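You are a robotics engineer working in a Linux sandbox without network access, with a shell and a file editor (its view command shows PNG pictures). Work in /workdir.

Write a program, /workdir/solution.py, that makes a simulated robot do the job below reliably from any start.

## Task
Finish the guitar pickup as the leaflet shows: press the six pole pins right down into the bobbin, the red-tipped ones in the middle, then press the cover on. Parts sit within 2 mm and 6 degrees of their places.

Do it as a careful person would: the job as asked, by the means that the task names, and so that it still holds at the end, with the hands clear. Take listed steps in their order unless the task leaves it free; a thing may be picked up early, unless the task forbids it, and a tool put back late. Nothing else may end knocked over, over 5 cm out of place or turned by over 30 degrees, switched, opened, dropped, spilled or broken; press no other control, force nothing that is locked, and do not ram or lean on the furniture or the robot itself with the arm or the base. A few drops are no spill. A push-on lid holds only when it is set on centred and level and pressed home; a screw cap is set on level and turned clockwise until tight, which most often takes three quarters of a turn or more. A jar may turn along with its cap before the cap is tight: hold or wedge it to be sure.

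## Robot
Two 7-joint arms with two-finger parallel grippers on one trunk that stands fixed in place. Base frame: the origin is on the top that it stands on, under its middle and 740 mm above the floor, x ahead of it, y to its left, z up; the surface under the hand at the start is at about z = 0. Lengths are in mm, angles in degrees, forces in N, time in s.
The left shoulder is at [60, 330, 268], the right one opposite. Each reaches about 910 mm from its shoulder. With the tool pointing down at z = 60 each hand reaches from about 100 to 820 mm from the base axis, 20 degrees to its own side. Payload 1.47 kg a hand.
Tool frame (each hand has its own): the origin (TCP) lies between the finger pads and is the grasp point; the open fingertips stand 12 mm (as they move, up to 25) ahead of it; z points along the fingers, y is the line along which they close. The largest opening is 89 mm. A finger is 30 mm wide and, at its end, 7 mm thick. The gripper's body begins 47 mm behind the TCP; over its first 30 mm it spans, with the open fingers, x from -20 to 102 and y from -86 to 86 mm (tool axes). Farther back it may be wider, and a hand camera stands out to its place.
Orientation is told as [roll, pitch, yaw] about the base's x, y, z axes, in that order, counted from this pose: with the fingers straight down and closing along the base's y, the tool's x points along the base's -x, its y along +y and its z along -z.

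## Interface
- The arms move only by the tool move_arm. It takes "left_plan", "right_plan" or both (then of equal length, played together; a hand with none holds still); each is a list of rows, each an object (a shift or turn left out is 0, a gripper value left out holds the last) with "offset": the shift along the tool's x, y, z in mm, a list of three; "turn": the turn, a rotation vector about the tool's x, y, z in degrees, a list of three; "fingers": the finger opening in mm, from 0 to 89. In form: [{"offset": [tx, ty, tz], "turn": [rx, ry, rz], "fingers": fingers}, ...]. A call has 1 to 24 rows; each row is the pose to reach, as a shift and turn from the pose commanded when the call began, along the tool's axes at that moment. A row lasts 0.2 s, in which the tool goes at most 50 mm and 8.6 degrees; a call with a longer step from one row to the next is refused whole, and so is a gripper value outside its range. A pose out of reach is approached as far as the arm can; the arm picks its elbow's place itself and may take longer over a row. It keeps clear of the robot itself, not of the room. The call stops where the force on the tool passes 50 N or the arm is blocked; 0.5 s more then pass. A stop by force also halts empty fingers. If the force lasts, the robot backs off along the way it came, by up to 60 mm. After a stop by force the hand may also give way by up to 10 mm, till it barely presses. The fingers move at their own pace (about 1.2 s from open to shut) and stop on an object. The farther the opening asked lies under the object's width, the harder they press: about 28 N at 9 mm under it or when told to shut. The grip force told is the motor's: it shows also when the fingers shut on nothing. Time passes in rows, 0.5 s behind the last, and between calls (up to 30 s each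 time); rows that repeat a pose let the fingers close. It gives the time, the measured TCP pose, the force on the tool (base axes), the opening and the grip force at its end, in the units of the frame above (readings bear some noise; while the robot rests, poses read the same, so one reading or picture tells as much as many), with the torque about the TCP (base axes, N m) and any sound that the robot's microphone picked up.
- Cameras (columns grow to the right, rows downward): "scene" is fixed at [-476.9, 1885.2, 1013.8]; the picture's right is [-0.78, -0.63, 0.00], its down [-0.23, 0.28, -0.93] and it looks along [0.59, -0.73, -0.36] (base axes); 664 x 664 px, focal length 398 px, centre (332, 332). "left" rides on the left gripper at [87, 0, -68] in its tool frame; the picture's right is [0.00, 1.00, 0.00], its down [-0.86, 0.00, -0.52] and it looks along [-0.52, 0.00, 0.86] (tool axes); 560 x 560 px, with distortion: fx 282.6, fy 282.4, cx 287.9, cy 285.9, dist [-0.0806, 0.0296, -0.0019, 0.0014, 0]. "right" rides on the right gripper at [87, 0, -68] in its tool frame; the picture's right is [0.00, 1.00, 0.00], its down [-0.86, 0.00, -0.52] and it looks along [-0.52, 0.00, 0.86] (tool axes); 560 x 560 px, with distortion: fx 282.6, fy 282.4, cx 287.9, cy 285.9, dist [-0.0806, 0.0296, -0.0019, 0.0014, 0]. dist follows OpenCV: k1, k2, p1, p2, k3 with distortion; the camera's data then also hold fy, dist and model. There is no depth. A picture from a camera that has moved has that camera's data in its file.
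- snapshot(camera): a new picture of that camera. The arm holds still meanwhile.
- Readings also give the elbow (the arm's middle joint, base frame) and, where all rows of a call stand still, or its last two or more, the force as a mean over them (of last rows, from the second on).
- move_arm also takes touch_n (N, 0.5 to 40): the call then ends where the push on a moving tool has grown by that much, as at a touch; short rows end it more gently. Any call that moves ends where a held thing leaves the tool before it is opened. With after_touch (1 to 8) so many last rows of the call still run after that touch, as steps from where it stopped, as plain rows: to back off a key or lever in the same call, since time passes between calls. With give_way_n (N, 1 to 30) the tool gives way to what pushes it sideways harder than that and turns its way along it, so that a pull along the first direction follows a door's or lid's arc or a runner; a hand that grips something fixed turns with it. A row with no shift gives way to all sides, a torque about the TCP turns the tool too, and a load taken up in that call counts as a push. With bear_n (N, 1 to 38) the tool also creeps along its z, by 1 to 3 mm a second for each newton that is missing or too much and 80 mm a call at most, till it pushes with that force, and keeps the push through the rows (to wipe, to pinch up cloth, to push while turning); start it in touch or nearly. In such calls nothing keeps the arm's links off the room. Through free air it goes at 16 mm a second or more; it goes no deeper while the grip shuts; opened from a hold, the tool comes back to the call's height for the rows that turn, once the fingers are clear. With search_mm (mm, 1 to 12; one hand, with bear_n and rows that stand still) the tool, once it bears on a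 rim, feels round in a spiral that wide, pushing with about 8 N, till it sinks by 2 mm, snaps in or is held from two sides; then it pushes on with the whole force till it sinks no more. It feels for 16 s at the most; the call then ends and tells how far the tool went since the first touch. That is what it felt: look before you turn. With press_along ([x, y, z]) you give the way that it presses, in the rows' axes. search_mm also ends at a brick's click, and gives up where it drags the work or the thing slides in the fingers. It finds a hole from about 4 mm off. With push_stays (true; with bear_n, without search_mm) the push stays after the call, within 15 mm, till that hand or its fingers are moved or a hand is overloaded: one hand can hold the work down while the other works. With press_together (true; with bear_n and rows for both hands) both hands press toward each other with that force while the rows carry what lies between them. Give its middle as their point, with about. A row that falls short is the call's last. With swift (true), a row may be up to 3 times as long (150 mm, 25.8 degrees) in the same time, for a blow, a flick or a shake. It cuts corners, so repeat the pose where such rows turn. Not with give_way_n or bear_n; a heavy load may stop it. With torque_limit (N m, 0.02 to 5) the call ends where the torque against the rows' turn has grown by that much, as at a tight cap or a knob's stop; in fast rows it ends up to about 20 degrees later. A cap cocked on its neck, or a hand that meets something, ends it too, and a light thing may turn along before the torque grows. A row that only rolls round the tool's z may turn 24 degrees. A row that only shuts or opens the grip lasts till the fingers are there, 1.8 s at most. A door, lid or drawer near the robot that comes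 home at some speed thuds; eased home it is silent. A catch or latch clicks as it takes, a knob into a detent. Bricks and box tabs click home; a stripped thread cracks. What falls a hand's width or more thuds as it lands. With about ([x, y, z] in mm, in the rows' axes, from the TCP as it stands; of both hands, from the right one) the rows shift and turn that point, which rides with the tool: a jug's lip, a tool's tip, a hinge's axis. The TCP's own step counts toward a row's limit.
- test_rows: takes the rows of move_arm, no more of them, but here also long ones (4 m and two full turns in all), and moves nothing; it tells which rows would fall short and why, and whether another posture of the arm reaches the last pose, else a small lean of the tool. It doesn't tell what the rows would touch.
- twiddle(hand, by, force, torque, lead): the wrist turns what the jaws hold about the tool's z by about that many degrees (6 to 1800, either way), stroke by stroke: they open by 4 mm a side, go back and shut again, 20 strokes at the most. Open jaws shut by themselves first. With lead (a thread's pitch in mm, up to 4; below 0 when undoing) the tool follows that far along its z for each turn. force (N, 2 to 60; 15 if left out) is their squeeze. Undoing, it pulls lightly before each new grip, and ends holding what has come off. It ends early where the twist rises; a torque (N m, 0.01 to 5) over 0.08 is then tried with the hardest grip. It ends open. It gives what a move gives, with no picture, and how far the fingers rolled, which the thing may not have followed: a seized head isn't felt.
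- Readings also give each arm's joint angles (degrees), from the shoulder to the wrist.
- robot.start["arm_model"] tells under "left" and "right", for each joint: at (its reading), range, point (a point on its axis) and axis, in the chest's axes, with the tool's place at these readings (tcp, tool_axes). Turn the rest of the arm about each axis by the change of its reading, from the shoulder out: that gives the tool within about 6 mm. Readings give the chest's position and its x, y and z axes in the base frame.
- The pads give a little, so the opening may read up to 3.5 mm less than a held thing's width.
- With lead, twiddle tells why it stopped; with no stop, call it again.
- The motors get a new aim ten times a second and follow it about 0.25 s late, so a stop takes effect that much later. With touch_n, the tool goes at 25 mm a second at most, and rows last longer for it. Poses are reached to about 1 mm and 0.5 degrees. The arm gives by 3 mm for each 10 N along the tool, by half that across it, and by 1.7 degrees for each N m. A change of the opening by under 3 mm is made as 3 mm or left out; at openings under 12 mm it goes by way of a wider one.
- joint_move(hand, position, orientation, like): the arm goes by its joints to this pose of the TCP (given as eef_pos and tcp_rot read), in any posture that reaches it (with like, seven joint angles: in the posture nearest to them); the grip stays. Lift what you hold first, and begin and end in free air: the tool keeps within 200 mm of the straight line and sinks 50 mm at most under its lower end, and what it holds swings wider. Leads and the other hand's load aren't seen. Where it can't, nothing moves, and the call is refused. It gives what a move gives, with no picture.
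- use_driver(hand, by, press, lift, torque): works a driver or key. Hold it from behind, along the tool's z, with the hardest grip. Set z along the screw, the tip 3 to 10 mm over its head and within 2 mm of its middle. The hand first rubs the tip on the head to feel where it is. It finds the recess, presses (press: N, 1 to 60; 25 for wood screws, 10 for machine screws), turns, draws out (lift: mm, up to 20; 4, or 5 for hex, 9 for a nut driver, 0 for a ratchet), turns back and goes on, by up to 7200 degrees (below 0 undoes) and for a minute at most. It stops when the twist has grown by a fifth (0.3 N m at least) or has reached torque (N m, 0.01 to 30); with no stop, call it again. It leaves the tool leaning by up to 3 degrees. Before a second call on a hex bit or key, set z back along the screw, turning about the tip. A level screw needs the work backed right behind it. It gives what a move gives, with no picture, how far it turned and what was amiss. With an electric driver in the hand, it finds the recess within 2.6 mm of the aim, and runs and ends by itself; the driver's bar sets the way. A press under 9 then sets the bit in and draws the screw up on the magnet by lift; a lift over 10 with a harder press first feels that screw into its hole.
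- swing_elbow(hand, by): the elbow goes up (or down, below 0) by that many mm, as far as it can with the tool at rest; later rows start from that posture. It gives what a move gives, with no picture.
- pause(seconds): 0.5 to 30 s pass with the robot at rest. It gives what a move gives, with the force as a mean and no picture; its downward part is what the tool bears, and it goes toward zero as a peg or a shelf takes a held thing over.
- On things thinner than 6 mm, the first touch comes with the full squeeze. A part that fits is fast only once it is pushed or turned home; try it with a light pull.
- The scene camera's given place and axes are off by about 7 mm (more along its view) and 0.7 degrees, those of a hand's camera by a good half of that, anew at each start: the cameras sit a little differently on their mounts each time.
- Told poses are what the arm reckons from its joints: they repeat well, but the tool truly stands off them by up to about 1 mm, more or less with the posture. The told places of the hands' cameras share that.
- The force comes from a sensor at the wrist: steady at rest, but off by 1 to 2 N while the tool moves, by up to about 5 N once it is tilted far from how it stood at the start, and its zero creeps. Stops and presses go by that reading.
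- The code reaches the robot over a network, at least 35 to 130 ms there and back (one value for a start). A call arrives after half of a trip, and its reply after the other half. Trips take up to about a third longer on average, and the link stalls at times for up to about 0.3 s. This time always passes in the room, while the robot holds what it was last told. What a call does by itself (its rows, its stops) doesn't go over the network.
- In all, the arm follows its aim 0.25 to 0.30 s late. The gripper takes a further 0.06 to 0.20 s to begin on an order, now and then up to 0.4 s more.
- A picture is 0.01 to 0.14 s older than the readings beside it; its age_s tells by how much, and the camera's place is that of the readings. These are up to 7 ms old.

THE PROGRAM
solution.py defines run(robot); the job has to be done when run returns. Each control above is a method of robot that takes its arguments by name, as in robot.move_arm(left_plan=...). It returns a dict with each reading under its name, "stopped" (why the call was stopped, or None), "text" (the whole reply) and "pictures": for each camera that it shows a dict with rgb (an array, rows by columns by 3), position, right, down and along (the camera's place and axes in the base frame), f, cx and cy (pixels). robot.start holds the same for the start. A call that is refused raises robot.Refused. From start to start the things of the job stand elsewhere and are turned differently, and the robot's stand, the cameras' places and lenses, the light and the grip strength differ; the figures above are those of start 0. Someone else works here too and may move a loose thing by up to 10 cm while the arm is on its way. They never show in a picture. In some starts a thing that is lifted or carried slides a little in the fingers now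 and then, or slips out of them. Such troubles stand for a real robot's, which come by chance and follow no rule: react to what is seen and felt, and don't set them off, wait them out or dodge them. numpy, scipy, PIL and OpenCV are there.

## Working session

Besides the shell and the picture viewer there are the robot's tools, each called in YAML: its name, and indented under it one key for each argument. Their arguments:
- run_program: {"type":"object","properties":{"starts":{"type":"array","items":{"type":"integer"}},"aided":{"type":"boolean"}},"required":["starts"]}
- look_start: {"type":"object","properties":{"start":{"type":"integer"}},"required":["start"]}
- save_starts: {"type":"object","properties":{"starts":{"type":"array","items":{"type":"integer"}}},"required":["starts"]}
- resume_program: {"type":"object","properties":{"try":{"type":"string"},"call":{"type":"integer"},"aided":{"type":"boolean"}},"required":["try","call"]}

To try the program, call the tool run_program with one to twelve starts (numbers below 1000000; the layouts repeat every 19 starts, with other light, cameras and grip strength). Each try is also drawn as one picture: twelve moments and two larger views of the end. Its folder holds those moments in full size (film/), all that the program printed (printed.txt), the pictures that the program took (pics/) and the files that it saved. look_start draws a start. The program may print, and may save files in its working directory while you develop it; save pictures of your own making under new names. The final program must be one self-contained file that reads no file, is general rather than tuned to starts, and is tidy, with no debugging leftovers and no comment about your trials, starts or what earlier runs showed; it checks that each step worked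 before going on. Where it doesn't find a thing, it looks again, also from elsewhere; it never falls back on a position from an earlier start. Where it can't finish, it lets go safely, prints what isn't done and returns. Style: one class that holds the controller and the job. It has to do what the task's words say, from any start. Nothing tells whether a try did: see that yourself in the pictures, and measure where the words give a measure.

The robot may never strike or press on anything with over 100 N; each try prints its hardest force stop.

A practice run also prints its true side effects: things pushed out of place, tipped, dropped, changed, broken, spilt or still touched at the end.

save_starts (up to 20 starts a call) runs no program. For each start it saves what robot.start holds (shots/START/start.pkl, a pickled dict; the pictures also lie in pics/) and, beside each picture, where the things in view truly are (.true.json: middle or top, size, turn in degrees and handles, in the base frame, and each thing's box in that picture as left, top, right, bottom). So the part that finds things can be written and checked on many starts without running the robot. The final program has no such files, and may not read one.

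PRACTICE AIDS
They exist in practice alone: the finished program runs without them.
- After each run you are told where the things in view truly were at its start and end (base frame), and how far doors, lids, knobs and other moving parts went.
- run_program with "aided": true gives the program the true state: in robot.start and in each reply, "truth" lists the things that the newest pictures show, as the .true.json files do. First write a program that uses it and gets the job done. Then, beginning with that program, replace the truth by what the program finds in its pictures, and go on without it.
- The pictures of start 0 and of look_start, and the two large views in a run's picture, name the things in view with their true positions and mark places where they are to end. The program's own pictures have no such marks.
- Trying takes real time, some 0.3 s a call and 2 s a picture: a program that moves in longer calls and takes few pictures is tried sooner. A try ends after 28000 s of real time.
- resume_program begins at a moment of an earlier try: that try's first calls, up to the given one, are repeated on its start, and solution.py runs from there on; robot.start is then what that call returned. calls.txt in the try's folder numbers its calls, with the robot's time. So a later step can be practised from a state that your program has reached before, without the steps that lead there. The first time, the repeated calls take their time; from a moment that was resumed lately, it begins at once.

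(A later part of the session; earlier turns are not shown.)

```bash
cd /workdir; cat src/c_see.py src/d_find.py
```

```text
    # ------------------------------------------------------------------ pictures

    def develop(self, hand, picture):
        """A picture as log brightness and two tints, with its camera's data."""
        red, green, blue = np.log(picture["rgb"].astype(np.float32) + 4).transpose(2, 0, 1)
        left, _, right = np.linalg.svd(np.array([picture[k] for k in ("right", "down", "along")]).T)
        return Thing(hand=hand, position=np.array(picture["position"]), axes=left @ right,
                     image=np.dstack([(red + green + blue) / 3, red - green, blue - (red + green) / 2]),
                     focal=np.array([picture["f"], picture["fy"]]), dist=picture["dist"],
                     centre=np.array([picture["cx"], picture["cy"]]))

    def camera(self, view):
        """Place and axes of a view's camera, corrected for how it sits on its mount."""
        mount = self.mounts[view.hand]
        return view.position + view.axes @ mount[:3], view.axes @ self.turn(mount[3:])

    def eye(self, hand):
        """Where a hand's camera sits, in the tool frame."""
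        view, position, rot = self.first_views[hand]
        return (self.camera(view)[0] - position) @ rot

    def project(self, view, points):
        position, axes = self.camera(view)
        ray = (points - position) @ axes
        x, y = np.moveaxis(np.clip(ray[..., :2] / np.maximum(ray[..., 2:], 1), -1.5, 1.5), -1, 0)
        k1, k2, p1, p2 = view.dist[:4]
        r2 = x * x + y * y
        gain = 1 + k1 * r2 + k2 * r2 * r2 + 2 * p1 * y + 2 * p2 * x
        return np.stack([x * gain + p2 * r2, y * gain + p1 * r2], -1) * view.focal + view.centre

    def sample(self, view, points):
        """Brightness, redness, blueness and visibility at a 2-D array of points in space."""
        pixels = self.project(view, points).astype(np.float32)
        values = cv2.remap(view.image, pixels, None, cv2.INTER_LINEAR, borderMode=cv2.BORDER_REPLICATE)
        seen = ((pixels > 1) & (pixels < [view.image.shape[1] - 2, FINGER_ROW])).all(-1)
        cast = self.casts[view.hand]
        return Thing(light=values[..., 0], red=values[..., 1] - cast[0], blue=values[..., 2] - cast[1],
                     seen=seen, points=points)

    def plan(self, view, centre, axes, size, step):
        """The picture redrawn to scale on the plane through centre along the first two axes."""
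        u, v = np.meshgrid(*(np.arange(-round(s / 2 / step), round(s / 2 / step) + 1) * step for s in size))
        return self.sample(view, centre + u[..., None] * axes[:, 0] + v[..., None] * axes[:, 1])

    @staticmethod
    def morph(mask, operation, pixels):
        disc = cv2.getStructuringElement(cv2.MORPH_ELLIPSE, (pixels, pixels))
        return cv2.morphologyEx(mask.astype(np.uint8), operation, disc).astype(bool)

    @staticmethod
    def patches(mask, least):
        """The connected parts of a mask with at least so many pixels, the largest first."""
        _, labels, stats, _ = cv2.connectedComponentsWithStats(mask.astype(np.uint8), connectivity=4)
        areas = stats[1:, cv2.CC_STAT_AREA]
        return [labels == i + 1 for i in np.argsort(-areas) if areas[i] >= least]

    def enclose(self, points, height):
        """The smallest box round some level points, with its first axis along the longer side."""
        place, (length, width), yaw = cv2.minAreaRect(points[:, :2].astype(np.float32))
        if length < width:
            length, width, yaw = width, length, yaw + 90
        return self.box(place, points[0, 2], yaw, [length, width, height])

    def fit_edges(self, view, box, tint, inset=0.25):
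        """Move a box until its top edges lie where tint(sample) falls most steeply; None if they don't."""
        for reach in (7.0, 2.5):
            half = box.size[:2] / 2 - inset
            spots, normals = [], []
            for axis, sign in product((0, 1), (-1, 1)):
                normal, side = sign * np.eye(3)[axis], np.eye(3)[1 - axis]
                for along in np.linspace(-0.8, 0.8, 14) * half[1 - axis]:
                    spots.append(box.axes @ (normal * half[axis] + side * along))
                    normals.append(box.axes @ normal)
            spots, normals = np.array(spots), np.array(normals)
            steps = np.arange(-reach - 3, reach + 3.1, 0.25)
            strip = self.sample(view, box.top + spots[:, None] + normals[:, None] * steps[:, None])
            fall = -np.gradient(cv2.GaussianBlur(tint(strip), (13, 1), 2), axis=1)
            peak = np.where(np.abs(steps) <= reach, fall, -np.inf).argmax(1)
            weight = np.maximum(fall, 0) * (np.abs(steps - steps[peak, None]) <= 2)
            good = strip.seen.all(1) & (weight.sum(1) > 0.06)
            if good.reshape(4, -1).sum(1).min() < 4:
                return None
            found = (weight @ steps)[good] / weight[good].sum(1)
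            model = np.c_[normals[:, :2], np.radians(np.cross(spots, normals)[:, 2]), (spots * normals).sum(1) / 50][good]
            fit = least_squares(lambda x: model @ x - found, np.zeros(4), loss="cauchy", f_scale=reach / 8)
            box = self.box(box.top[:2] + fit.x[:2], box.top[2], box.yaw + fit.x[2], box.size)
        box.scale = 1 + fit.x[3] / 50
        return box if np.median(np.abs(fit.fun)) < 0.8 else None

    def find_holes(self, view, top, axes, reach):
        """The best row of six dark holes near top on a plane: its score and the holes' places."""
        step = 0.25
        sheet = self.plan(view, top, axes, (64 + 2 * reach, 12 + 2 * reach), step)
        light = np.exp(sheet.light)
        u, v = np.meshgrid(np.arange(-124, 125) * step, np.arange(-20, 21) * step)
        row = np.clip(np.hypot(np.abs(u[..., None] - HOLES).min(-1), v) - 2.8, 0, 1).astype(np.float32)
        _, score, _, corner = cv2.minMaxLoc(cv2.matchTemplate(light, row, cv2.TM_CCOEFF_NORMED))
        single = cv2.matchTemplate(light, row[:, :41], cv2.TM_CCOEFF_NORMED)
        holes = []
        for along in HOLES:
            left, above = (max(0, round(c) - 8) for c in (corner[0] + (along - HOLES[0]) / step, corner[1]))
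            window = single[above:above + 17, left:left + 17]
            weight = np.maximum(window - window.max() + 0.05, 0)
            places = sheet.points[above + 20:, left + 20:][:window.shape[0], :window.shape[1]]
            holes.append(np.tensordot(weight, places, 2) / weight.sum())
        return score * sheet.seen.all(), np.array(holes)

    # ------------------------------------------------------------------ finding things

    @staticmethod
    def steeliness(sheet):
        """A tint that is the same on the green mat and on wood, but higher on steel and red."""
        return 0.56 * sheet.red + 0.83 * sheet.blue

    def creaminess(self, sheet):
        return sheet.light + 3 * self.steeliness(sheet)

    @staticmethod
    def stand_out(values, allowed, blur, pixels):
        """How far each allowed pixel rises over surroundings that are so many pixels wide."""
        values = cv2.GaussianBlur(values, (0, 0), blur)
        disc = cv2.getStructuringElement(cv2.MORPH_ELLIPSE, (pixels, pixels))
        floor = cv2.dilate(cv2.erode(np.where(allowed, values, np.float32(9)), disc), disc)
        return np.where(allowed, values - floor, 0)

    def table_plan(self, view, height, step):
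        """What a view shows of the level plane at that height."""
        position, _ = self.camera(view)
        span = min(2.0 * (position[2] - height), 800)
        return self.plan(view, np.array([*position[:2], height]), np.eye(3), (span, span), step)

    def in_sight(self, view, sheet):
        """Where a plan shows the table or what lies on it, not the robot's feet or the leaflet."""
        free = sheet.seen.copy()
        for foot in FEET:
            free &= np.linalg.norm(sheet.points[..., :2] - foot, axis=-1) > 110
        if self.leaflet:
            eye, ends = ((p - self.leaflet.top) @ self.leaflet.axes for p in (self.camera(view)[0], sheet.points))
            share = (eye[2] - 8) / np.maximum(eye[2] - ends[..., 2], 1e-6)
            free &= (share > 1) | (np.abs(eye[0] + (ends[..., 0] - eye[0]) * share) > self.leaflet.size[0] / 2)
        return free

    def find_board(self, view):
        sheet = self.table_plan(view, BOARD[2], 1.0)
        green = self.morph(sheet.seen & (sheet.red < -0.13) & (sheet.blue < 0.07), cv2.MORPH_OPEN, 9)
        parts = self.patches(green, 1500)
        if not parts:
            return None
        green = np.any(parts, axis=0)
        self.casts[view.hand] += 0.7 * (np.median([sheet.red[green], sheet.blue[green]], axis=1) - GREEN)
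        rough = self.enclose(sheet.points[green], BOARD[2])
        if np.abs(rough.size - BOARD).max() > 25:
            return None
        rough = self.box(rough.top, BOARD[2], rough.yaw % 180, BOARD)
        return self.fit_edges(view, rough, lambda strip: -strip.red, inset=2.0)

    def find_block(self, view):
        """The blue block under the bobbin, to a few mm."""
        sheet = self.table_plan(view, BOARD[2] + BLOCK[2], 1.0)
        blue = cv2.GaussianBlur(self.steeliness(sheet), (0, 0), 1.2) > -0.1
        blue &= (sheet.red < 0.08) & self.in_sight(view, sheet)
        parts = self.patches(self.morph(blue, cv2.MORPH_OPEN, 15), 3000)
        found = [self.enclose(sheet.points[part], BLOCK[2]) for part in parts]
        found = [box for box in found if (np.abs(box.size - BLOCK - [6, 6, 0]) < 16).all()]
        if not found:
            return None
        best = min(found, key=lambda box: self.outside(self.board, box.top, flat=True))
        return self.box(best.top, best.top[2], best.yaw, BLOCK)

    def find_leaflet(self, view):
        """The leaflet as a slab that leans back from its foot, with its third axis out of its face."""
        sheet = self.table_plan(view, 0.0, 2.0)
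        pale = sheet.seen & (self.steeliness(sheet) > -0.1) & (sheet.red < 0.12)
        pale &= (self.outside(self.block, sheet.points, flat=True) > 15) & (sheet.points[..., 0] > self.board.top[0])
        parts = self.patches(self.morph(self.morph(pale, cv2.MORPH_CLOSE, 3), cv2.MORPH_OPEN, 13), 1000)
        if not parts:
            return None
        part = pale & self.morph(parts[0], cv2.MORPH_DILATE, 13)
        hull = cv2.convexHull(sheet.points[part][:, :2].astype(np.float32), clockwise=False)
        corners = cv2.approxPolyDP(hull, 5, True)[:, 0].astype(float)
        sides = np.roll(corners, -1, axis=0) - corners
        foot = sides[:, 1].argmin()
        axes = self.turn(UP * self.heading(sides[foot])) @ self.turn([59, 0, 0])
        middle = np.array([*corners[foot] + sides[foot] / 2, 0]) + 160 * axes[:, 1]
        return Thing(top=middle, axes=axes, size=np.array([np.linalg.norm(sides[foot]) + 30, 340, 150]))

    def find_cover(self, view):
        """The outline of the cream cover, to a few mm."""
        sheet = self.table_plan(view, BOARD[2] + COVER[2] / 2, 1.0)
        rise = self.stand_out(self.creaminess(sheet), self.in_sight(view, sheet), 0.8, 33)
        off_colour = cv2.GaussianBlur(np.hypot(sheet.red - 0.04, 0.6 * (sheet.blue + 0.17)), (0, 0), 1)
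        for level in (0.6, 0.45, 0.35, 0.25):
            cream = self.morph((rise > level) & (off_colour < 0.125), cv2.MORPH_OPEN, 3)
            for part in self.patches(cream, 450):
                box = self.enclose(sheet.points[part], COVER[2])
                if 65 < box.size[0] < 90 and 10 < box.size[1] < 36:
                    return box
        return None

    def lift_to(self, view, points, height):
        """Slide points along their lines of sight to another height."""
        eye = self.camera(view)[0]
        return eye + (points - eye) * (eye[2] - height) / (eye[2] - points[..., 2:])

    def covered_by(self, view, sheet, box, margin):
        """Where a plan shows a box, grown by a margin."""
        corners = box.top + (np.array(list(product((-0.5, 0.5), (-0.5, 0.5), (-1, 0))))
                             * (box.size + [2 * margin, 2 * margin, 0])) @ box.axes.T
        origin, step = sheet.points[0, 0], sheet.points[0, 1, 0] - sheet.points[0, 0, 0]
        pixels = (self.lift_to(view, corners, origin[2]) - origin)[:, :2] / step
        hull = cv2.convexHull(pixels.round().astype(np.int32))
        return cv2.fillConvexPoly(np.zeros(sheet.seen.shape, np.uint8), hull, 1) > 0

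    def find_pins(self, view):
        """All loose pins that a view shows, as boxes with their kind and how they lie."""
        step = 0.5
        sheet = self.table_plan(view, BOARD[2] + PIN_WIDTH / 2, step)
        free = self.in_sight(view, sheet)
        for box in filter(None, (self.bobbin(), self.cover)):
            free &= ~self.covered_by(view, sheet, box, 1.5)
        places = [(self.steeliness(sheet), free & ~self.covered_by(view, sheet, self.block, 1.0), 2.8)]
        if self.outside(self.block, self.camera(view)[0], flat=True) < 0:
            places.append((-sheet.blue, free & self.covered_by(view, sheet, self.block, -1.0), 4.6))
        pins = []
        for tint, allowed, least_width in places:
            rise = self.stand_out(tint, allowed, 0.7 / step, 25)
            for part in self.patches(self.morph(rise > 0.075, cv2.MORPH_OPEN, 5), 50):
                core = self.morph(part, cv2.MORPH_DILATE, 5) & (rise > 0.55 * np.percentile(rise[part], 70))
                pins.append(self.read_pin(view, sheet, self.patches(core, 1)[0], least_width))
        return list(filter(None, pins))

    def read_pin(self, view, sheet, part, least_width):
        """The pin that a patch of a plan shows, or None where it isn't one."""
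        points, tints = sheet.points[part], np.c_[sheet.red[part], sheet.blue[part]]
        capped = tints @ [1, 0.45] > 0.19
        kind = "red" if capped.sum() > 14 else "plain"
        middle = points.mean(0)
        along, across = np.linalg.svd(points - middle, full_matrices=False)[2][:2]
        ends = np.percentile((points - middle) @ along, [1, 99])
        length, width = np.ptp(ends) + 0.5, np.std((points - middle) @ across) * 12 ** 0.5
        if not least_width < width < 9 or length > 27:
            return None
        if length < 12:
            shade = np.median(sheet.light[self.morph(part, cv2.MORPH_DILATE, 25)]) - np.median(sheet.light[part])
            empty_hole = kind == "plain" and shade > 0.48
            return None if empty_hole else self.standing_pin(view, middle, kind)
        if capped.all() or np.abs(np.median(tints[~capped], axis=0) - STEEL).max() > 0.19:
            return None
        if kind == "red" and (points[capped].mean(0) - middle) @ along < 0:
            along, ends = -along, -ends
        middle = self.come_to_rest(view, middle + along * ends.mean(), PIN_WIDTH / 2)
        return self.box(middle, middle[2] + PIN_WIDTH / 2, self.heading(along),
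                        [PIN_LENGTH[kind], PIN_WIDTH, PIN_WIDTH], kind=kind, standing=False, pointed=kind == "red")

    def standing_pin(self, view, spot, kind):
        """The pin whose top a round spot is: in the holder, or on its end right under the camera."""
        top = self.lift_to(view, spot, self.holder.top[2] - HOLDER_DEPTH + PIN_LENGTH[kind])
        if np.linalg.norm(self.holder_holes()[:, :2] - top[:2], axis=1).min() > 4:
            top = self.come_to_rest(view, spot, PIN_LENGTH[kind])
            if np.linalg.norm((self.camera(view)[0] - top)[:2]) > 30 or self.floor(top) > self.holder.top[2]:
                return None
        return self.box(top, top[2], self.holder.yaw, [PIN_WIDTH, PIN_WIDTH, PIN_LENGTH[kind]],
                        kind=kind, standing=True)

    def bluntness(self, view, end, outward):
        """Above zero if a close view shows a pin's blunt upper end, below if its tapered lower end."""
        step, arc = 0.1, np.radians(np.linspace(-60, 60, 25))
        sheet = self.plan(view, end + UP * 2, np.c_[np.cross(UP, outward), UP], (14, 15), step)
        edges = np.abs(np.gradient(cv2.GaussianBlur(np.exp(sheet.light / 2), (0, 0), 2, sigmaY=1), axis=0))

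        def strength(radius, rise):
            kernel = np.zeros((45, 61), np.float32)
            rows, columns = (np.array([rise + radius * np.cos(arc), 3 + radius * np.sin(arc)]) / step).round()
            kernel[rows.astype(int), columns.astype(int)] = 1
            return cv2.matchTemplate(edges, kernel, cv2.TM_CCORR)

        tapered, blunt = (np.minimum(strength(3 - bevel, 0), strength(3, 1.1 * bevel)).max() for bevel in BEVELS)
        return np.log(blunt / tapered)

    def hole_light(self, view, index):
        """How much brighter than the bobbin one of its holes is."""
        sheet = self.plan(view, self.hole(index) + UP * 2, self.block.axes, (6, 14), 0.5)
        light = np.exp(sheet.light + np.maximum(sheet.red, 0) / 2)
        return np.log(light[10:19, 2:11].mean() / np.median(np.r_[light[:3], light[-3:]]))

    def come_to_rest(self, view, point, height):
        """The lowest place on a line of sight that lies so high over what is under it."""
        for level in [0.0] + [box.top[2] for box in self.stands()]:
            place = self.lift_to(view, point, level + height)
            if self.floor(place) <= level:
                return place
        return place

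    def holder_holes(self):
        return self.holder.top + np.array(list(product((-24, 0, 24), (-16, 16), [0]))) @ self.holder.axes.T

    def bobbin(self):
        return self.box(self.block.top, self.block.top[2] + BOBBIN[2], self.block.yaw, BOBBIN)

    def hole(self, index):
        return self.bobbin().top + HOLES[index] * self.block.axes[:, 0]

    def stands(self):
        """The things that others may rest on."""
        return [self.board, self.holder, self.block, self.bobbin()]

    def floor(self, place):
        """The height of what a thing at this place rests on."""
        return max((box.top[2] for box in self.stands() if self.outside(box, place, flat=True) < 1), default=0.0)
```

resume_program:
  try: "024_start59"
  call: 206
  aided: true

```text
start 59: the program ran to its end; ended at 459 s after 27 calls; force stops 0; side effects: none; picture: runs/025_start59/film.png
truly, at the start (base frame, mm): clamped pickup bobbin middle [244.0, -30.0, 29.0], turned -170.0 degrees; plain pole pin middle [230.0, 151.0, 22.0], turned -90.0 degrees; plain pole pin middle [243.0, 75.0, 13.0], turned -86.0 degrees; red-tipped pole pin middle [200.0, 165.0, 13.0], turned -85.0 degrees; red-tipped pole pin middle [262.0, 103.0, 23.0], turned -90.0 degrees; plain pole pin middle [317.0, 145.0, 13.0], turned -99.0 degrees; plain pole pin middle [262.0, 127.0, 22.0], turned -90.0 degrees; cream pickup cover middle [252.0, -179.0, 17.0], turned 108.0 degrees; pickup leaflet middle [516.0, -118.0, 133.0], turned -85.0 degrees; pickup board middle [256.0, -3.0, 9.0], turned -90.0 degrees
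truly, at the end (base frame, mm): clamped pickup bobbin middle [244.0, -30.0, 29.0], turned -170.0 degrees; plain pole pin middle [243.0, 74.0, 13.0], turned -68.0 degrees; red-tipped pole pin middle [249.0, -29.0, 42.0], turned 116.0 degrees; cream pickup cover middle [252.0, -179.0, 17.0], turned 108.0 degrees; pickup board middle [256.0, -3.0, 9.0], turned -90.0 degrees; pickup leaflet middle [522.0, -151.0, 133.0], turned -86.0 degrees
hover [ 0.6 -0.   7.9] [-0.8, 0.3, -0.1] []
dx 0 [-0.4 -0.  -6. ] [-0.2, 0.0, 0.5] 
  bear3 [ 1.7  0.1 -8. ] [-1.9, 3.0, 6.5] []
dx 1 [ 0.7 -0.1 -5.9] [-0.2, -0.1, 0.3] 
  bear3 [ 0.6 -0.1 -7.8] [-0.5, -0.2, 2.9] []
dx 2 [ 1.6 -0.9 -6.1] [-0.3, 0.0, 0.6] []
  bear3 [ 1.9 -0.7 -7.9] [-0.9, 1.3, 4.0] []
dx 3 [ 2.7  0.1 -6. ] [-0.2, 0.1, 0.3] 
  bear3 [ 3.5  0.8 -8.9] [-0.8, 0.0, 2.9] []
dx -1 [-0.2  0.4 -6.2] [-0.5, 0.4, 0.4] 
  bear3 [ 0.7  1.  -7.6] [-0.9, 0.5, 3.8] []
```

```bash
cd /workdir; cat dev/pk.py dev/brief.sh; ls runs/025_start59; sed -n 195,225p runs/024_start59/calls.txt | cut -c1-200
```

```text
import sys,pickle,cv2,numpy as np
# usage: pk.py out cols scale crop|- files(pkl)...
out,cols,sc,crop=sys.argv[1],int(sys.argv[2]),float(sys.argv[3]),sys.argv[4]
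ims=[]
for f in sys.argv[5:]:
    im=np.ascontiguousarray(pickle.load(open(f,'rb'))['pic']['rgb'][:,:,::-1])
    if crop!='-':
        x0,y0,x1,y1=map(int,crop.split(',')); im=im[y0:y1,x0:x1]
    im=cv2.resize(im,None,fx=sc,fy=sc,interpolation=cv2.INTER_CUBIC if sc>1 else cv2.INTER_AREA)
    cv2.putText(im,'/'.join(f.split('/')[-2:])[4:-4],(4,14),0,0.45,(255,0,255),1); ims.append(im)
while len(ims)%cols: ims.append(ims[0]*0)
cv2.imwrite('/workdir/pics/'+out+'.png',np.vstack([np.hstack(ims[i:i+cols]) for i in range(0,len(ims),cols)]))
#!/bin/sh
# brief.sh run [from to]
awk -v a=${2:-0} -v b=${3:-1e9} '$1>=a && $1<=b' /workdir/runs/$1/trace.txt | grep -E "RAISED|heard|pic [0-9]+ .|locate_|best_grip|feed|blunt|shove|calib|FINAL|END|left the|${4:-zzzz}" | sed -e 's/  */ /g' -e 's/standing=False//g' -e 's/(<hand=left[^)]*)//' | cut -c1-${W:-170}
calls.txt
film
film.png
p001.pkl
p002.pkl
p003.pkl
p004.pkl
p005.pkl
p006.pkl
p007.pkl
pics
printed.txt
solution.py
195 397.7 s move_arm
196 400.8 s move_arm
197 402.2 s move_arm
198 403.1 s move_arm
199 405.2 s move_arm
200 406.6 s joint_move
201 414.1 s joint_move
202 415.4 s joint_move
203 415.5 s snapshot
204 417.9 s joint_move
205 418.9 s move_arm
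206 420.8 s move_arm
207 423.4 s move_arm
208 426.4 s move_arm
209 429.5 s move_arm
210 430.9 s move_arm
211 432.2 s move_arm
212 433.6 s move_arm
213 435.1 s move_arm
214 436.3 s move_arm
215 440.5 s joint_move
216 440.6 s snapshot
217 442.9 s joint_move
218 445.9 s joint_move
219 446.0 s snapshot
220 449.5 s joint_move
221 449.6 s snapshot
222 451.2 s joint_move
223 451.4 s snapshot
224 454.3 s joint_move
225 454.4 s snapshot
```

```bash
cd /workdir; grep -n "" runs/024_start59/trace.txt | awk -F: '$1>=230 && $1<=330' | cut -c1-210
```

```text
230: 369.6     mv2 l [327.7, 264.9, 106.7] [0.1, -35.3, -100.1] F [0.2, 1.0, -0.1] op 88.9  
231: 373.5     mv16 touc=6 l [328.1, 264.9, 33.5] [-0.1, -34.9, -100.1] F [-0.3, 0.2, 0.2] op 88.9  
232: 373.5 pic 29
233: 373.5 bluntness (<hand=left position=[346.4 372.   40.5]>, [346.2 347.7   3. ], [0.2 1.  0. ]) -> 0.47
234: 375.7     mv7 l [327.2, 264.8, 138.5] [-0.1, -34.8, -100.0] F [0.0, 0.6, -0.1] op 88.9  
235: 378.7     swing l [362.3, 413.6, 138.1] [-0.1, -35.0, 80.0] F [-0.1, 0.4, 0.2] op 88.9  
236: 379.8     mv2 l [361.3, 415.0, 107.3] [-0.1, -35.0, 79.9] F [0.2, 0.7, 0.0] op 88.9  
237: 383.6     mv16 touc=6 l [362.3, 414.6, 32.8] [-0.1, -35.0, 79.9] F [0.1, 0.6, 0.5] op 88.9  
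238: 383.6 pic 30
239: 383.6 bluntness (<hand=left position=[342.4 305.7  39.7]>, [343.2 331.    3. ], [-0.2 -1.  -0. ]) -> -0.72
240: 383.6 tell_ends (<top=[344.7 339.3   6. ] yaw=79.88 kind=plain standing=False pointed=False>) -> <top=[344.7 339.3   6. ] yaw=79.88 kind=plain standing=False pointed=True>
241: 383.6 best_grip (left, , 5.00) -> <position=[348.3 359.4  24.3] opening=14 cost=0.00 width=6.00 room=146.57>
242: 385.9     mv7 l [362.5, 413.5, 138.8] [-0.1, -35.0, 79.9] F [0.2, 0.4, 0.0] op 88.9  
243: 387.4     swing l [300.2, 413.3, 300.2] [-0.4, -35.0, 79.8] F [-0.1, 0.3, 0.2] op 88.9  
244: 389.6     swing l [300.2, 359.6, 299.9] [-0.1, 67.7, 79.9] F [-0.6, 0.3, 0.0] op 88.9  
245: 391.1     swing l [348.6, 358.9, 132.6] [0.2, 68.1, 80.2] F [-0.4, 0.6, 0.3] op 88.9  
246: 393.0     mv1 fing=14.0 l [348.6, 359.0, 132.6] [0.2, 68.0, 80.2] F [-0.3, 0.5, 0.4] op 13.7  
247: 394.1     mv2 l [348.6, 359.8, 101.3] [0.0, 68.0, 79.6] F [-0.4, 0.5, 0.4] op 13.7  
248: 397.7     mv15 touc=6 l [347.8, 359.6, 34.6] [0.0, 68.0, 80.0] F [-0.4, 0.4, 0.3] op 13.7  
249: 400.8     mv13 touc=2.0 l [348.9, 359.3, 23.4] [0.0, 68.0, 80.1] F [-0.5, 0.5, 0.9] op 13.7 row 12: TOUCH 
250: 400.8 feel (left, [348.3 359.4  21.3]) -> 2.09
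251: 402.2     mv1 fing=0.0 l [348.9, 359.3, 23.3] [0.0, 68.0, 80.0] F [-0.2, 0.4, 0.3] op 6.2  
252: 403.1     mv1 l [348.9, 359.3, 23.4] [0.0, 68.0, 80.0] F [-0.3, 0.4, 0.4] op 6.2  
253: 403.1 take (left, <position=[348.3 359.4  24.3] opening=14 cost=0.00 width=6.00 room=146.57>, plain pin) -> ([348.9 359.3  23.4], R)
254: 405.2     mv7 l [348.3, 359.1, 132.6] [0.0, 68.0, 80.1] F [-0.1, 0.5, -0.3] op 5.9  
255: 406.6     swing l [299.9, 359.4, 299.9] [0.4, 68.2, 80.4] F [-0.3, 0.4, -0.1] op 5.9  
256: 414.1     swing l [253.8, -112.6, 299.9] [0.0, 7.9, -80.1] F [-0.4, 1.0, -0.1] op 5.9  
257: 415.4     swing l [254.3, -113.6, 153.6] [0.0, 7.9, -80.1] F [-0.2, 0.3, 0.4] op 5.9  
258: 415.4 pic 31 plain[255, -122, 126] y-130 t30;
259: 415.4 measure_block () -> <hand=left position=[240.2 -39.3 233.5]> <top=[243.4 -31.   32. ] yaw=9.96> [-1.22, -1.1, 0.76, 0.88, -0.75, -0.63]
260: 417.9     swing l [225.1, -14.5, 138.8] [-0.2, -21.9, -80.0] F [-0.8, 0.3, -0.1] op 5.9  
261: 418.9     mv2 l [224.7, -13.6, 105.7] [0.3, -22.0, -80.2] F [-0.3, 0.1, 0.2] op 5.9  
262: 420.8     mv6 touc=6 l [224.7, -13.5, 84.0] [0.3, -22.0, -80.2] F [-0.3, 0.1, 0.4] op 5.9  
263: 423.4     mv19 touc=3.0 l [225.0, -14.2, 74.9] [-0.2, -21.9, -80.0] F [-0.8, 1.0, 0.8] op 5.9 row 10: TOUCH 
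264: 423.4 feel (left, [224.6 -14.   62.9], 3.00) -> 12.01
265: 426.4     mv12 bear=8 give=1 l [225.0, -12.3, 70.2] [0.2, -23.1, -79.9] F [1.5, -0.9, 3.6] op 5.9  
266: 429.5     mv12 bear=10 give=1 l [224.9, -12.0, 69.3] [0.4, -24.1, -80.3] F [-2.5, 2.4, 12.1] op 5.9  
267: 430.9     mv4 bear=1 give=1 l [225.2, -12.1, 70.3] [0.0, -23.4, -80.0] F [0.2, -3.0, 1.3] op 5.9  
268: 430.9 feed ([224.6 -14.   75.9], R, 4.50, 6.00) -> True
269: 432.2     mv1 fing=14.2 l [224.8, -10.4, 69.5] [0.1, -23.1, -80.0] F [-1.3, 1.1, 2.4] op 14.0  
270: 433.6     mv4 l [224.7, -11.1, 89.9] [0.1, -23.1, -80.0] F [-0.3, 0.0, -0.2] op 14.0  
271: 435.1     mv4 l [224.8, -10.7, 138.2] [0.1, -23.2, -80.0] F [-0.5, 0.1, 0.5] op 14.0  
272: 436.3     mv1 fing=0.0 l [224.8, -10.7, 138.1] [0.1, -23.2, -80.0] F [-0.7, 0.1, 0.2] op 0.0  
273: 440.5     swing l [232.9, 50.6, 153.2] [-0.2, 8.2, 99.9] F [-0.5, -0.3, 0.3] op 0.0  
274: 440.5 pic 32 plain[235, -1, 35] y-134 t91;
275: 440.5 measure_block () -> <hand=left position=[245.  -25.1 233.2]> <top=[243.6 -31.1  32. ] yaw=9.97> [-1.31, -1.27, 0.65, 0.79, -0.85, -0.69]
276: 442.9     swing l [226.1, -34.1, 134.2] [-0.1, 0.1, 100.0] F [-0.4, 0.1, 0.2] op 0.0  
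277: 442.9 fit_pin RAISED the plain pin isn't in its hole
278: 445.9     swing l [322.2, -93.1, 301.5] [0.1, 8.0, -0.2] F [-0.2, 0.3, 0.2] op 0.0  
279: 445.9 pic 33
280: 449.5     swing l [325.8, -34.9, 153.6] [0.1, 8.0, -0.1] F [-0.1, 0.2, 0.3] op 0.0  
281: 449.5 pic 34
282: 449.5 measure_block () -> <hand=left position=[249.  -36.  233.4]> <top=[243.6 -31.   32. ] yaw=9.93> [-1.33, -1.31, 0.66, 0.79, -0.85, -0.68]
283: 449.5 survey () -> None
284: 451.2     swing l [326.3, 122.2, 190.7] [0.0, 7.9, -0.1] F [-0.5, 0.0, 0.1] op 0.0  
285: 451.2 pic 35
286: 454.3     swing l [344.1, 123.4, 120.9] [0.1, 8.1, -0.1] F [-0.6, 0.0, 0.3] op 0.0  
287: 454.3 pic 36
288: 454.3 locate_pin (plain) -> (<top=[261.6 126.3  30. ] yaw=89.96 kind=plain standing=True>, (<top=[242.6  72.8  16. ] yaw=23.03 kind=plain standing=False pointed=False>, <top=[316.7 143.   16. ] yaw=168.80 
289: 454.3 best_grip (left, , , 0.00) -> <position=[261.6 126.3  48.3] opening=14 cost=0.04 width=6.00 room=6.00>
290: 456.2     mv2 l [344.0, 123.2, 136.3] [0.0, 7.9, -0.1] F [-0.3, 0.2, 0.2] op 0.0  
291: 460.9     swing l [261.6, 126.7, 134.7] [0.0, -0.1, 179.8] F [-0.3, 0.3, 0.5] op 0.0  
292: 462.1     mv1 fing=14.0 l [261.7, 126.7, 134.7] [0.0, -0.1, 179.8] F [-0.3, 0.2, 0.6] op 14.0  
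293: 463.2     mv2 l [261.4, 127.2, 102.0] [-0.1, -0.2, 179.8] F [-0.2, 0.4, -0.1] op 14.0  
294: 465.8     mv10 touc=6 l [262.2, 125.5, 58.3] [-0.1, 0.1, -179.8] F [-0.5, 0.1, 0.6] op 14.0  
295: 468.4     mv10 touc=2.0 l [262.2, 126.3, 48.1] [-0.1, 0.1, -179.8] F [-0.2, 0.2, 0.0] op 14.0  
296: 468.4 feel (left, [261.6 126.3  48.3]) -> None
297: 469.7     mv1 fing=0.0 l [262.2, 126.3, 48.1] [-0.1, 0.1, -179.8] F [-0.2, 0.1, 0.2] op 6.2  
298: 470.6     mv1 l [262.2, 126.3, 48.1] [-0.1, 0.1, -179.8] F [-0.2, 0.2, 0.1] op 6.2  
299: 470.6 take (left, <position=[261.6 126.3  48.3] opening=14 cost=0.04 width=6.00 room=6.00>, plain pin) -> ([262.2 126.3  48.1], R)
300: 473.2     mv6 l [261.1, 126.6, 134.7] [0.1, 0.3, -179.8] F [-0.4, 0.0, 0.3] op 6.2  
301: 477.4     swing l [325.8, -21.0, 153.0] [0.1, 7.9, 9.9] F [-0.2, 0.1, 0.0] op 6.2  
302: 477.4 pic 37 plain[322, -22, 127] y100 t8;
303: 477.4 measure_block () -> <hand=left position=[249.8 -35.1 232.9]> <top=[243.4 -30.8  32. ] yaw=9.90> [-1.3, -1.3, 0.65, 0.77, -0.83, -0.73]
304: 478.9     swing l [227.6, -33.8, 134.2] [0.1, 0.0, 9.8] F [-0.5, 0.0, 0.0] op 6.2  
305: 480.0     mv2 l [227.1, -33.5, 102.4] [0.1, 0.0, 9.9] F [-0.6, 0.2, 0.1] op 6.2  
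306: 481.5     mv4 touc=6 l [227.0, -33.3, 89.6] [0.1, 0.1, 9.9] F [0.0, 0.0, 0.3] op 6.2  
307: 483.8     mv19 touc=3.0 l [227.5, -34.0, 81.3] [0.1, 0.1, 10.0] F [-0.1, -0.1, 0.3] op 6.2 row 9: TOUCH 
308: 483.8 feel (left, [227.4 -33.6  68.1], 3.00) -> 13.20
309: 486.9     mv12 bear=8 give=1 l [227.6, -33.9, 80.8] [-0.3, 0.0, 10.0] F [-0.4, 0.2, 7.3] op 6.2  
310: 490.3     mv4 bear=8 sear=3.5 l [228.3, -32.8, 74.0] [-0.5, -0.6, 10.1] F [-0.3, -0.5, 0.9] op 6.2 row 4: it sank and bears again, or is held from two sides 
311: 491.8     mv4 bear=1 give=1 l [228.3, -32.8, 74.0] [-0.5, -0.6, 10.1] F [-0.7, 0.1, 0.6] op 6.2  
312: 491.8 feed ([227.4 -33.6  82.1], R, 4.50, 7.00) -> True
313: 492.8     mv1 fing=14.2 l [228.3, -32.7, 73.9] [-0.4, -0.6, 10.1] F [-0.3, 0.1, 0.1] op 14.0  
314: 494.4     mv4 l [228.2, -32.6, 93.6] [-0.5, -0.6, 10.1] F [-0.1, 0.2, 0.0] op 14.0  
315: 495.8     mv4 l [227.6, -33.0, 134.7] [-0.5, -0.6, 10.1] F [0.1, -0.1, 0.3] op 14.0  
316: 497.1     mv1 fing=0.0 l [227.6, -33.0, 134.6] [-0.5, -0.6, 10.1] F [0.1, 0.0, 0.5] op 0.0  
317: 499.5     swing l [233.2, 51.4, 153.0] [0.0, 8.2, 99.9] F [-0.4, 0.2, 0.1] op 0.0  
318: 499.5 pic 38 plain[229, -33, 48] y100 t1;
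319: 499.5 measure_block () -> <hand=left position=[245.2 -24.4 233.2]> <top=[243.2 -31.   32. ] yaw=10.00> [-1.35, 0.68, 0.66, 0.78, -0.83, -0.68]
320: 501.2     swing l [225.5, -34.7, 133.7] [0.0, -0.1, 100.2] F [0.0, 0.2, 0.1] op 0.0  
321: 502.3     mv2 l [225.4, -33.4, 102.4] [0.0, 0.1, 99.7] F [-0.1, 0.7, -0.1] op 0.0  
322: 503.7     mv4 touc=6 l [225.2, -33.9, 91.9] [0.0, 0.1, 100.2] F [0.1, 0.4, 0.0] op 0.0  
323: 506.9     mv20 touc=2.0 l [226.1, -34.8, 80.0] [0.0, 0.1, 100.2] F [-0.6, 0.7, 0.3] op 0.0 row 13: TOUCH 
324: 506.9 feel (left, [225.4 -34.1  70.3]) -> 9.70
325: 510.8     mv16 bear=22 give=1 l [225.8, -35.6, 72.6] [-0.5, -0.3, 100.3] F [-0.1, -0.3, 20.7] op 0.0  ['heard: snap']
326: 512.7     mv6 bear=1 give=1 l [224.1, -32.3, 73.4] [-0.3, -1.3, 100.3] F [1.2, -0.8, 2.5] op 0.0  
327: 514.3     mv5 l [224.3, -30.7, 133.7] [-0.2, -1.4, 100.3] F [-0.1, 0.4, 0.5] op 0.0  
328: 514.3 press (plain pin, [225.4 -34.1  73.3], R) -> None
329: 514.3 fit_pin (1, plain) -> None
330: 517.8     swing l [327.7, 122.5, 191.1] [0.1, 8.1, 0.1] F [-0.2, 0.1, 0.0] op 0.0  
```

```bash
cd /workdir; python dev/pk.py out 3 0.8 - runs/024_start59/p031.pkl runs/025_start59/p001.pkl runs/025_start59/p002.pkl runs/025_start59/p003.pkl runs/025_start59/p005.pkl runs/025_start59/p007.pkl; cat runs/025_start59/calls.txt | tail -32 | head -8
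```

```text
202 409.9 s joint_move
203 410.0 s snapshot
204 412.2 s joint_move
205 413.3 s move_arm
206 415.1 s move_arm
207 415.3 s snapshot
208 416.6 s move_arm
209 419.2 s move_arm
```

View /workdir/pics/out.png

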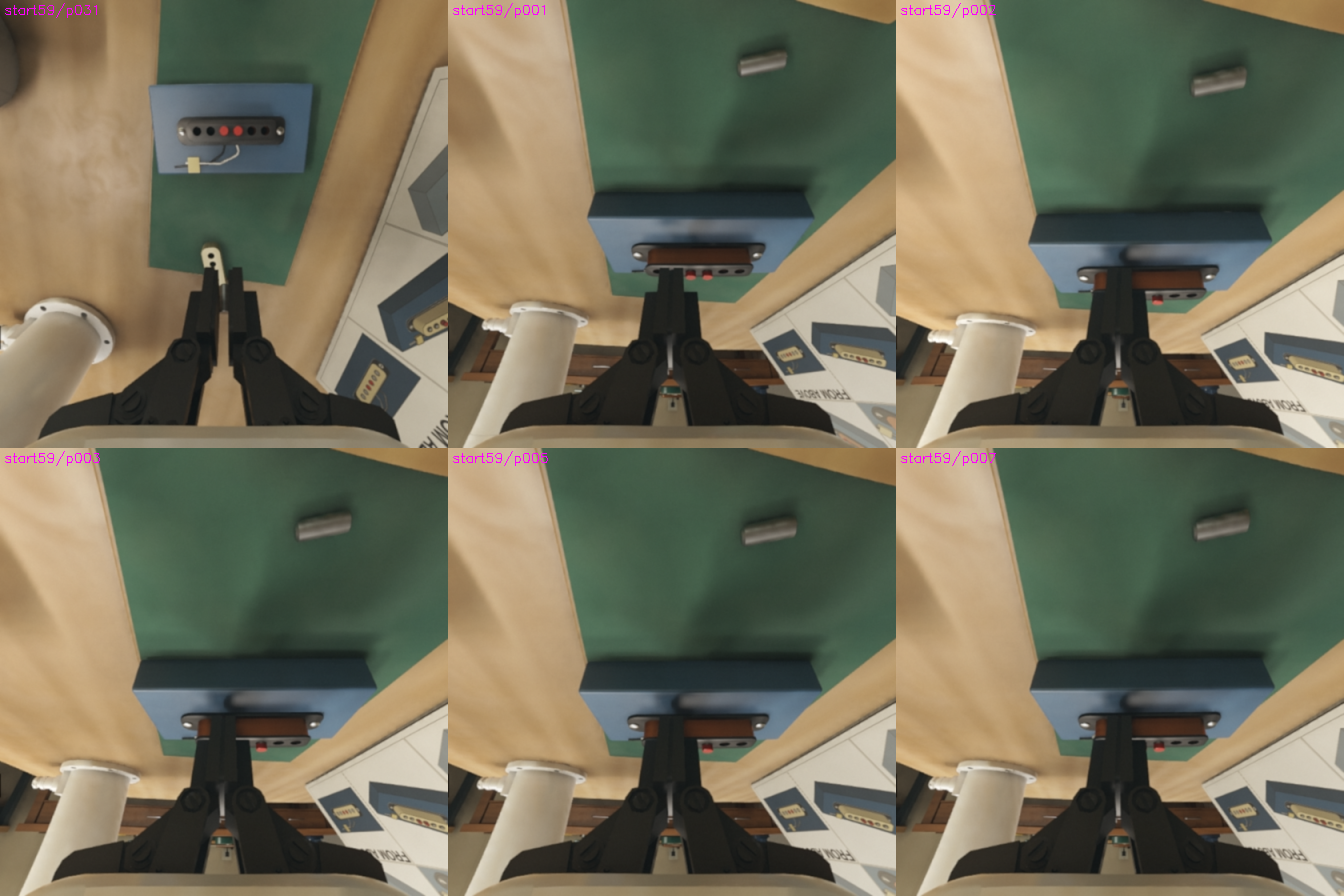

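```bash
cd /workdir; dev/brief.sh 024_start60 0 700 | head -70; echo; grep -n "feel\|take" runs/024_start60/trace.txt | head -20 | cut -c1-200
```

```text
 7.9 pic 1 clamp[243, -65, 29] y-95 t0; plain[239, 90, 22] y-95 t0; plain[235, 42, 22] y-95 t0; red-t[237, 66, 23] y-95 t0; red-t[276, 22, 13] y-107 t90; plain[336, 51, 1
 26.4 survey RAISED the views of the block don't agree
 54.4 locate_pin (red) -> (<top=[236.2 66.2 32. ] yaw=85.03 kind=red standing=True>, (<top=[238.4 89.8 30. ] yaw=85.03 kind=plain standing=True>, <top=[234.2 42.4 30. ] y
 54.4 best_grip (left, , , 0.00) -> <position=[236.2 66.2 50.3] opening=14 cost=0.00 width=6.00 room=3.51>
 72.1 pic 17 red-t[245, 7, 127] y-4 t8;
 84.8 feed ([241. -69.8 84.8], R, 4.50, 7.00) -> True
 93.1 pic 18 red-t[242, -70, 47] y-4 t1;
 103.9 mv16 bear=22 give=1 l [240.8, -72.6, 74.8] [0.5, -0.2, -4.6] F [-0.1, -0.5, 21.4] op 0.0 ['heard: snap']
 108.6 pic 19 red-t[242, -70, 42] y-5 t1;
 111.4 locate_pin (red) -> (<top=[274.7 21.5 16. ] yaw=164.61 kind=red  pointed=True>, (<top=[312. 44.1 16. ] yaw=46.04 kind=plain  pointed=False>, <top=[234.8 41.7 30. ]
 111.4 best_grip (left, , 5.00) -> None
 111.4 best_grip (left, , 1.00) -> None
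 111.4 best_grip (left, , 1.00) -> <position=[289. 10.6 35.6] opening=19.68 cost=1.82 width=6.00 skew=-22 room=2.15>
 111.4 best_grip (left, , 1.00) -> <position=[273.3 9.6 35.3] opening=26.70 cost=1.53 width=19.00 skew=9 room=2.87>
 111.4 best_grip (left, , 1.00) -> None
 111.4 best_grip (left, , 1.00) -> <position=[273.3 9.6 35.5] opening=23.20 cost=2.03 width=19.00 skew=9 room=2.92>
 111.4 best_grip (left, , 1.00) -> None
 111.4 best_grip (left, 2.00) -> None
 111.4 best_grip (left, 2.00) -> None
 111.4 best_grip (left, 2.00) -> None
 111.4 shove_block (left, <top=[274.7 21.5 16. ] yaw=164.61 kind=red  pointed=True>) -> False
 111.4 best_grip (left, , -1.50) -> <position=[273.7 12.5 35.3] opening=26.70 cost=1.41 width=19.00 skew=9 room=-0.13>
 136.5 take RAISED something is in the way of the hand
 136.5 fit_pin RAISED something is in the way of the hand
 148.9 locate_pin (red) -> (<top=[274.9 21.8 16. ] yaw=163.27 kind=red  pointed=True>, (<top=[312.1 44.7 16. ] yaw=49.20 kind=plain  pointed=False>, <top=[235. 42.3 30. ]
 148.9 best_grip (left, , 5.00) -> None
 148.9 best_grip (left, , 1.00) -> None
 148.9 best_grip (left, , 1.00) -> <position=[288.9 10.5 35.6] opening=19.68 cost=1.87 width=6.00 skew=-22 room=2.49>
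 148.9 best_grip (left, , 1.00) -> <position=[273.3 9.9 35.3] opening=26.70 cost=1.54 width=19.00 skew=9 room=2.33>
 148.9 best_grip (left, , 1.00) -> None
 148.9 best_grip (left, , 1.00) -> <position=[288.9 10.5 35.6] opening=19.68 cost=1.88 width=6.00 skew=-22 room=2.49>
 148.9 best_grip (left, , 1.00) -> None
 148.9 best_grip (left, 2.00) -> None
 148.9 best_grip (left, 2.00) -> None
 148.9 best_grip (left, 2.00) -> None
 148.9 shove_block (left, <top=[274.9 21.8 16. ] yaw=163.27 kind=red  pointed=True>) -> False
 148.9 best_grip (left, , -1.50) -> <position=[292.1 16.6 35.6] opening=13.00 cost=0.83 width=6.00 skew=0 room=-0.82>
 170.2 take RAISED the fingers met something beside the red pin
 170.2 fit_pin RAISED the fingers met something beside the red pin
 178.4 locate_pin (red) -> (<top=[274.8 21.7 16. ] yaw=165.22 kind=red  pointed=True>, (<top=[312.1 44.6 16. ] yaw=48.11 kind=plain  pointed=False>, <top=[235. 42.3 30. ]
 178.4 best_grip (left, , 5.00) -> None
 178.4 best_grip (left, , 1.00) -> None
 178.4 best_grip (left, , 1.00) -> <position=[289.2 10.9 35.6] opening=19.68 cost=1.85 width=6.00 skew=-22 room=2.73>
 178.4 best_grip (left, , 1.00) -> <position=[289.2 10.9 35.6] opening=19.68 cost=1.89 width=6.00 skew=-22 room=2.73>
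 178.4 best_grip (left, , 1.00) -> None
 178.4 best_grip (left, , 1.00) -> <position=[289.2 10.9 35.6] opening=19.68 cost=2.05 width=6.00 skew=-22 room=2.73>
 178.4 best_grip (left, , 1.00) -> None
 178.4 best_grip (left, 2.00) -> None
 178.4 best_grip (left, 2.00) -> None
 178.4 best_grip (left, 2.00) -> None
 178.4 shove_block (left, <top=[274.8 21.7 16. ] yaw=165.22 kind=red  pointed=True>) -> False
 178.4 best_grip (left, , -1.50) -> <position=[292.2 17.1 35.6] opening=13.00 cost=0.82 width=6.00 skew=0 room=-0.62>
 197.9 take RAISED the fingers met something beside the red pin
 197.9 fit_pin RAISED the fingers met something beside the red pin
 206.2 locate_pin (red) -> (<top=[274.7 21.8 16. ] yaw=163.56 kind=red  pointed=True>, (<top=[312.2 44.7 16. ] yaw=46.78 kind=plain  pointed=False>, <top=[235.1 42.1 30. 
 206.2 best_grip (left, , 5.00) -> None
 206.2 best_grip (left, , 1.00) -> None
 206.2 best_grip (left, , 1.00) -> <position=[288.8 10.6 35.6] opening=19.68 cost=1.99 width=6.00 skew=-22 room=3.01>
 206.2 best_grip (left, , 1.00) -> <position=[288.8 10.6 35.6] opening=19.68 cost=2.37 width=6.00 skew=-22 room=3.01>
 206.2 best_grip (left, , 1.00) -> None
 206.2 best_grip (left, , 1.00) -> <position=[288.8 10.6 35.6] opening=19.68 cost=1.93 width=6.00 skew=-22 room=3.01>
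 206.2 best_grip (left, , 1.00) -> None
 206.2 best_grip (left, 2.00) -> None
 206.2 best_grip (left, 2.00) -> None
 206.2 best_grip (left, 2.00) -> None
 206.2 shove_block (left, <top=[274.7 21.8 16. ] yaw=163.56 kind=red  pointed=True>) -> False
 206.2 best_grip (left, , -1.50) -> <position=[292. 16.7 35.6] opening=13.00 cost=1.42 width=6.00 skew=0 room=-0.30>
 225.5 take RAISED the fingers met something beside the red pin
 225.5 fit_pin RAISED the fingers met something beside the red pin
 236.5 locate_pin (red) -> (<top=[274.5 22.1 16. ] yaw=164.62 kind=red  pointed=True>, (<top=[311.9 45. 16. ] yaw=47.40 kind=plain  pointed=False>, <top=[234.9 42.4 30. ]

48:  65.6 feel (left, [236.2  66.2  50.3]) -> None
51:  67.7 take (left, <position=[236.2  66.2  50.3] opening=14 cost=0.00 width=6.00 room=3.51>, red pin) -> ([236.2  66.1  50.8], R)
60:  80.2 feel (left, [241.  -69.8  70.8], 3.00) -> 12.00
75: 100.1 feel (left, [240.5 -72.3  72.3]) -> 8.50
103: 136.5 take RAISED something is in the way of the hand
133: 170.2 feel (left, [292.1  16.6  32.6]) -> 10.50
134: 170.2 take RAISED the fingers met something beside the red pin
163: 197.9 feel (left, [292.2  17.1  32.6]) -> 10.60
164: 197.9 take RAISED the fingers met something beside the red pin
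193: 225.5 feel (left, [292.   16.7  32.6]) -> 10.30
194: 225.5 take RAISED the fingers met something beside the red pin
225: 264.9 feel (left, [273.5  13.2  32.3]) -> 10.67
226: 264.9 take RAISED the fingers met something beside the red pin
255: 298.5 feel (left, [273.8  12.9  32.3]) -> 10.67
256: 298.5 take RAISED the fingers met something beside the red pin
286: 334.5 feel (left, [291.8  16.3  32.6]) -> 10.50
287: 334.5 take RAISED the fingers met something beside the red pin
317: 367.9 feel (left, [273.6  12.9  32.3]) -> 10.67
318: 367.9 take RAISED the fingers met something beside the red pin
```

```bash
cd /workdir; W=210 dev/brief.sh 024_start75 0 1500 | grep -v "heard\|feed\|blunt" | tail -60
```

```text
 403.7 best_grip (left, , -1.50) -> <position=[274.5 -0.7 25.5] opening=21.23 cost=2.04 width=17.00 skew=9 room=-0.61>
 421.4 take RAISED the fingers met something beside the plain pin
 421.4 fit_pin RAISED the fingers met something beside the plain pin
 431.9 locate_pin (plain) -> (<top=[272.2 -12.5 6. ] yaw=159.47 kind=plain  pointed=False>, (<top=[301.2 -80.1 16. ] yaw=31.92 kind=plain  pointed=False>), left)
 431.9 best_grip (left, , 5.00) -> None
 431.9 best_grip (left, , 1.00) -> None
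 431.9 best_grip (left, , 1.00) -> None
 431.9 best_grip (left, , 1.00) -> None
 431.9 best_grip (left, , 1.00) -> None
 431.9 best_grip (left, , 1.00) -> None
 431.9 best_grip (left, , 1.00) -> None
 431.9 best_grip (left, , 1.00) -> None
 431.9 best_grip (left, , 1.00) -> None
 431.9 shove_block (left, <top=[272.2 -12.5 6. ] yaw=159.47 kind=plain  pointed=False>) -> False
 431.9 best_grip (left, , -1.50) -> <position=[274.6 -0.7 25.4] opening=24.73 cost=1.88 width=17.00 skew=9 room=-1.18>
 451.3 take RAISED the fingers met something beside the plain pin
 451.3 fit_pin RAISED the fingers met something beside the plain pin
 460.9 locate_pin (plain) -> (<top=[272.1 -12.6 6. ] yaw=159.56 kind=plain  pointed=False>, (<top=[301.2 -80.1 16. ] yaw=31.11 kind=plain  pointed=False>), left)
 460.9 best_grip (left, , 5.00) -> None
 460.9 best_grip (left, , 1.00) -> None
 460.9 best_grip (left, , 1.00) -> None
 460.9 best_grip (left, , 1.00) -> None
 460.9 best_grip (left, , 1.00) -> None
 460.9 best_grip (left, , 1.00) -> None
 460.9 best_grip (left, , 1.00) -> None
 460.9 best_grip (left, , 1.00) -> None
 460.9 best_grip (left, , 1.00) -> None
 460.9 shove_block (left, <top=[272.1 -12.6 6. ] yaw=159.56 kind=plain  pointed=False>) -> False
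 460.9 best_grip (left, , -1.50) -> <position=[274.5 -0.9 25.5] opening=21.23 cost=2.59 width=17.00 skew=9 room=-1.18>
 489.7 take RAISED the fingers met something beside the plain pin
 489.7 fit_pin RAISED the fingers met something beside the plain pin
 502.8 locate_pin (plain) -> (<top=[272.2 -12.4 6. ] yaw=157.83 kind=plain  pointed=False>, (<top=[301.3 -80.1 16. ] yaw=32.25 kind=plain  pointed=False>), left)
 502.8 best_grip (left, , 5.00) -> None
 502.8 best_grip (left, , 1.00) -> None
 502.8 best_grip (left, , 1.00) -> None
 502.8 best_grip (left, , 1.00) -> None
 502.8 best_grip (left, , 1.00) -> None
 502.8 best_grip (left, , 1.00) -> None
 502.8 best_grip (left, , 1.00) -> None
 502.8 best_grip (left, , 1.00) -> None
 502.8 best_grip (left, , 1.00) -> None
 502.8 shove_block (left, <top=[272.2 -12.4 6. ] yaw=157.83 kind=plain  pointed=False>) -> False
 502.8 best_grip (left, , -1.50) -> None
 502.8 fit_pin RAISED there is no room to take the plain pin
 526.1 locate_pin (plain) -> (<top=[271.9 -12.4 6. ] yaw=159.15 kind=plain  pointed=False>, (<top=[300.9 -79.8 16. ] yaw=30.49 kind=plain  pointed=False>), left)
 526.1 best_grip (left, , 5.00) -> None
 526.1 best_grip (left, , 1.00) -> None
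 526.1 best_grip (left, , 1.00) -> None
 526.1 best_grip (left, , 1.00) -> None
 526.1 best_grip (left, , 1.00) -> None
 526.1 best_grip (left, , 1.00) -> None
 526.1 best_grip (left, , 1.00) -> None
 526.1 best_grip (left, , 1.00) -> None
 526.1 best_grip (left, , 1.00) -> None
 526.1 shove_block (left, <top=[271.9 -12.4 6. ] yaw=159.15 kind=plain  pointed=False>) -> False
 526.1 best_grip (left, , -1.50) -> <position=[274.4 -0.6 25.4] opening=24.73 cost=2.04 width=17.00 skew=9 room=-1.34>
 549.1 take RAISED the fingers met something beside the plain pin
 549.1 fit_pin RAISED the fingers met something beside the plain pin
 550.9 END {'left': array([-0.1, -4.5, 4.2, -0.1, -0. , -0.3]), 'right': array([0., 0., 0., 0., 0., 0.])} cpu 127.546780546
 553.2 FINAL [('clamp', [257.0, -210.0, 29.0], 0), ('plain', [251.0, -225.0, 41.0], 0), ('plain', [262.0, -195.0, 41.0], 0), ('red-t', [255.0, -215.0, 42.0], 0), ('red-t', [258.0, -205.0, 42.0], 0), ('plain', [
```

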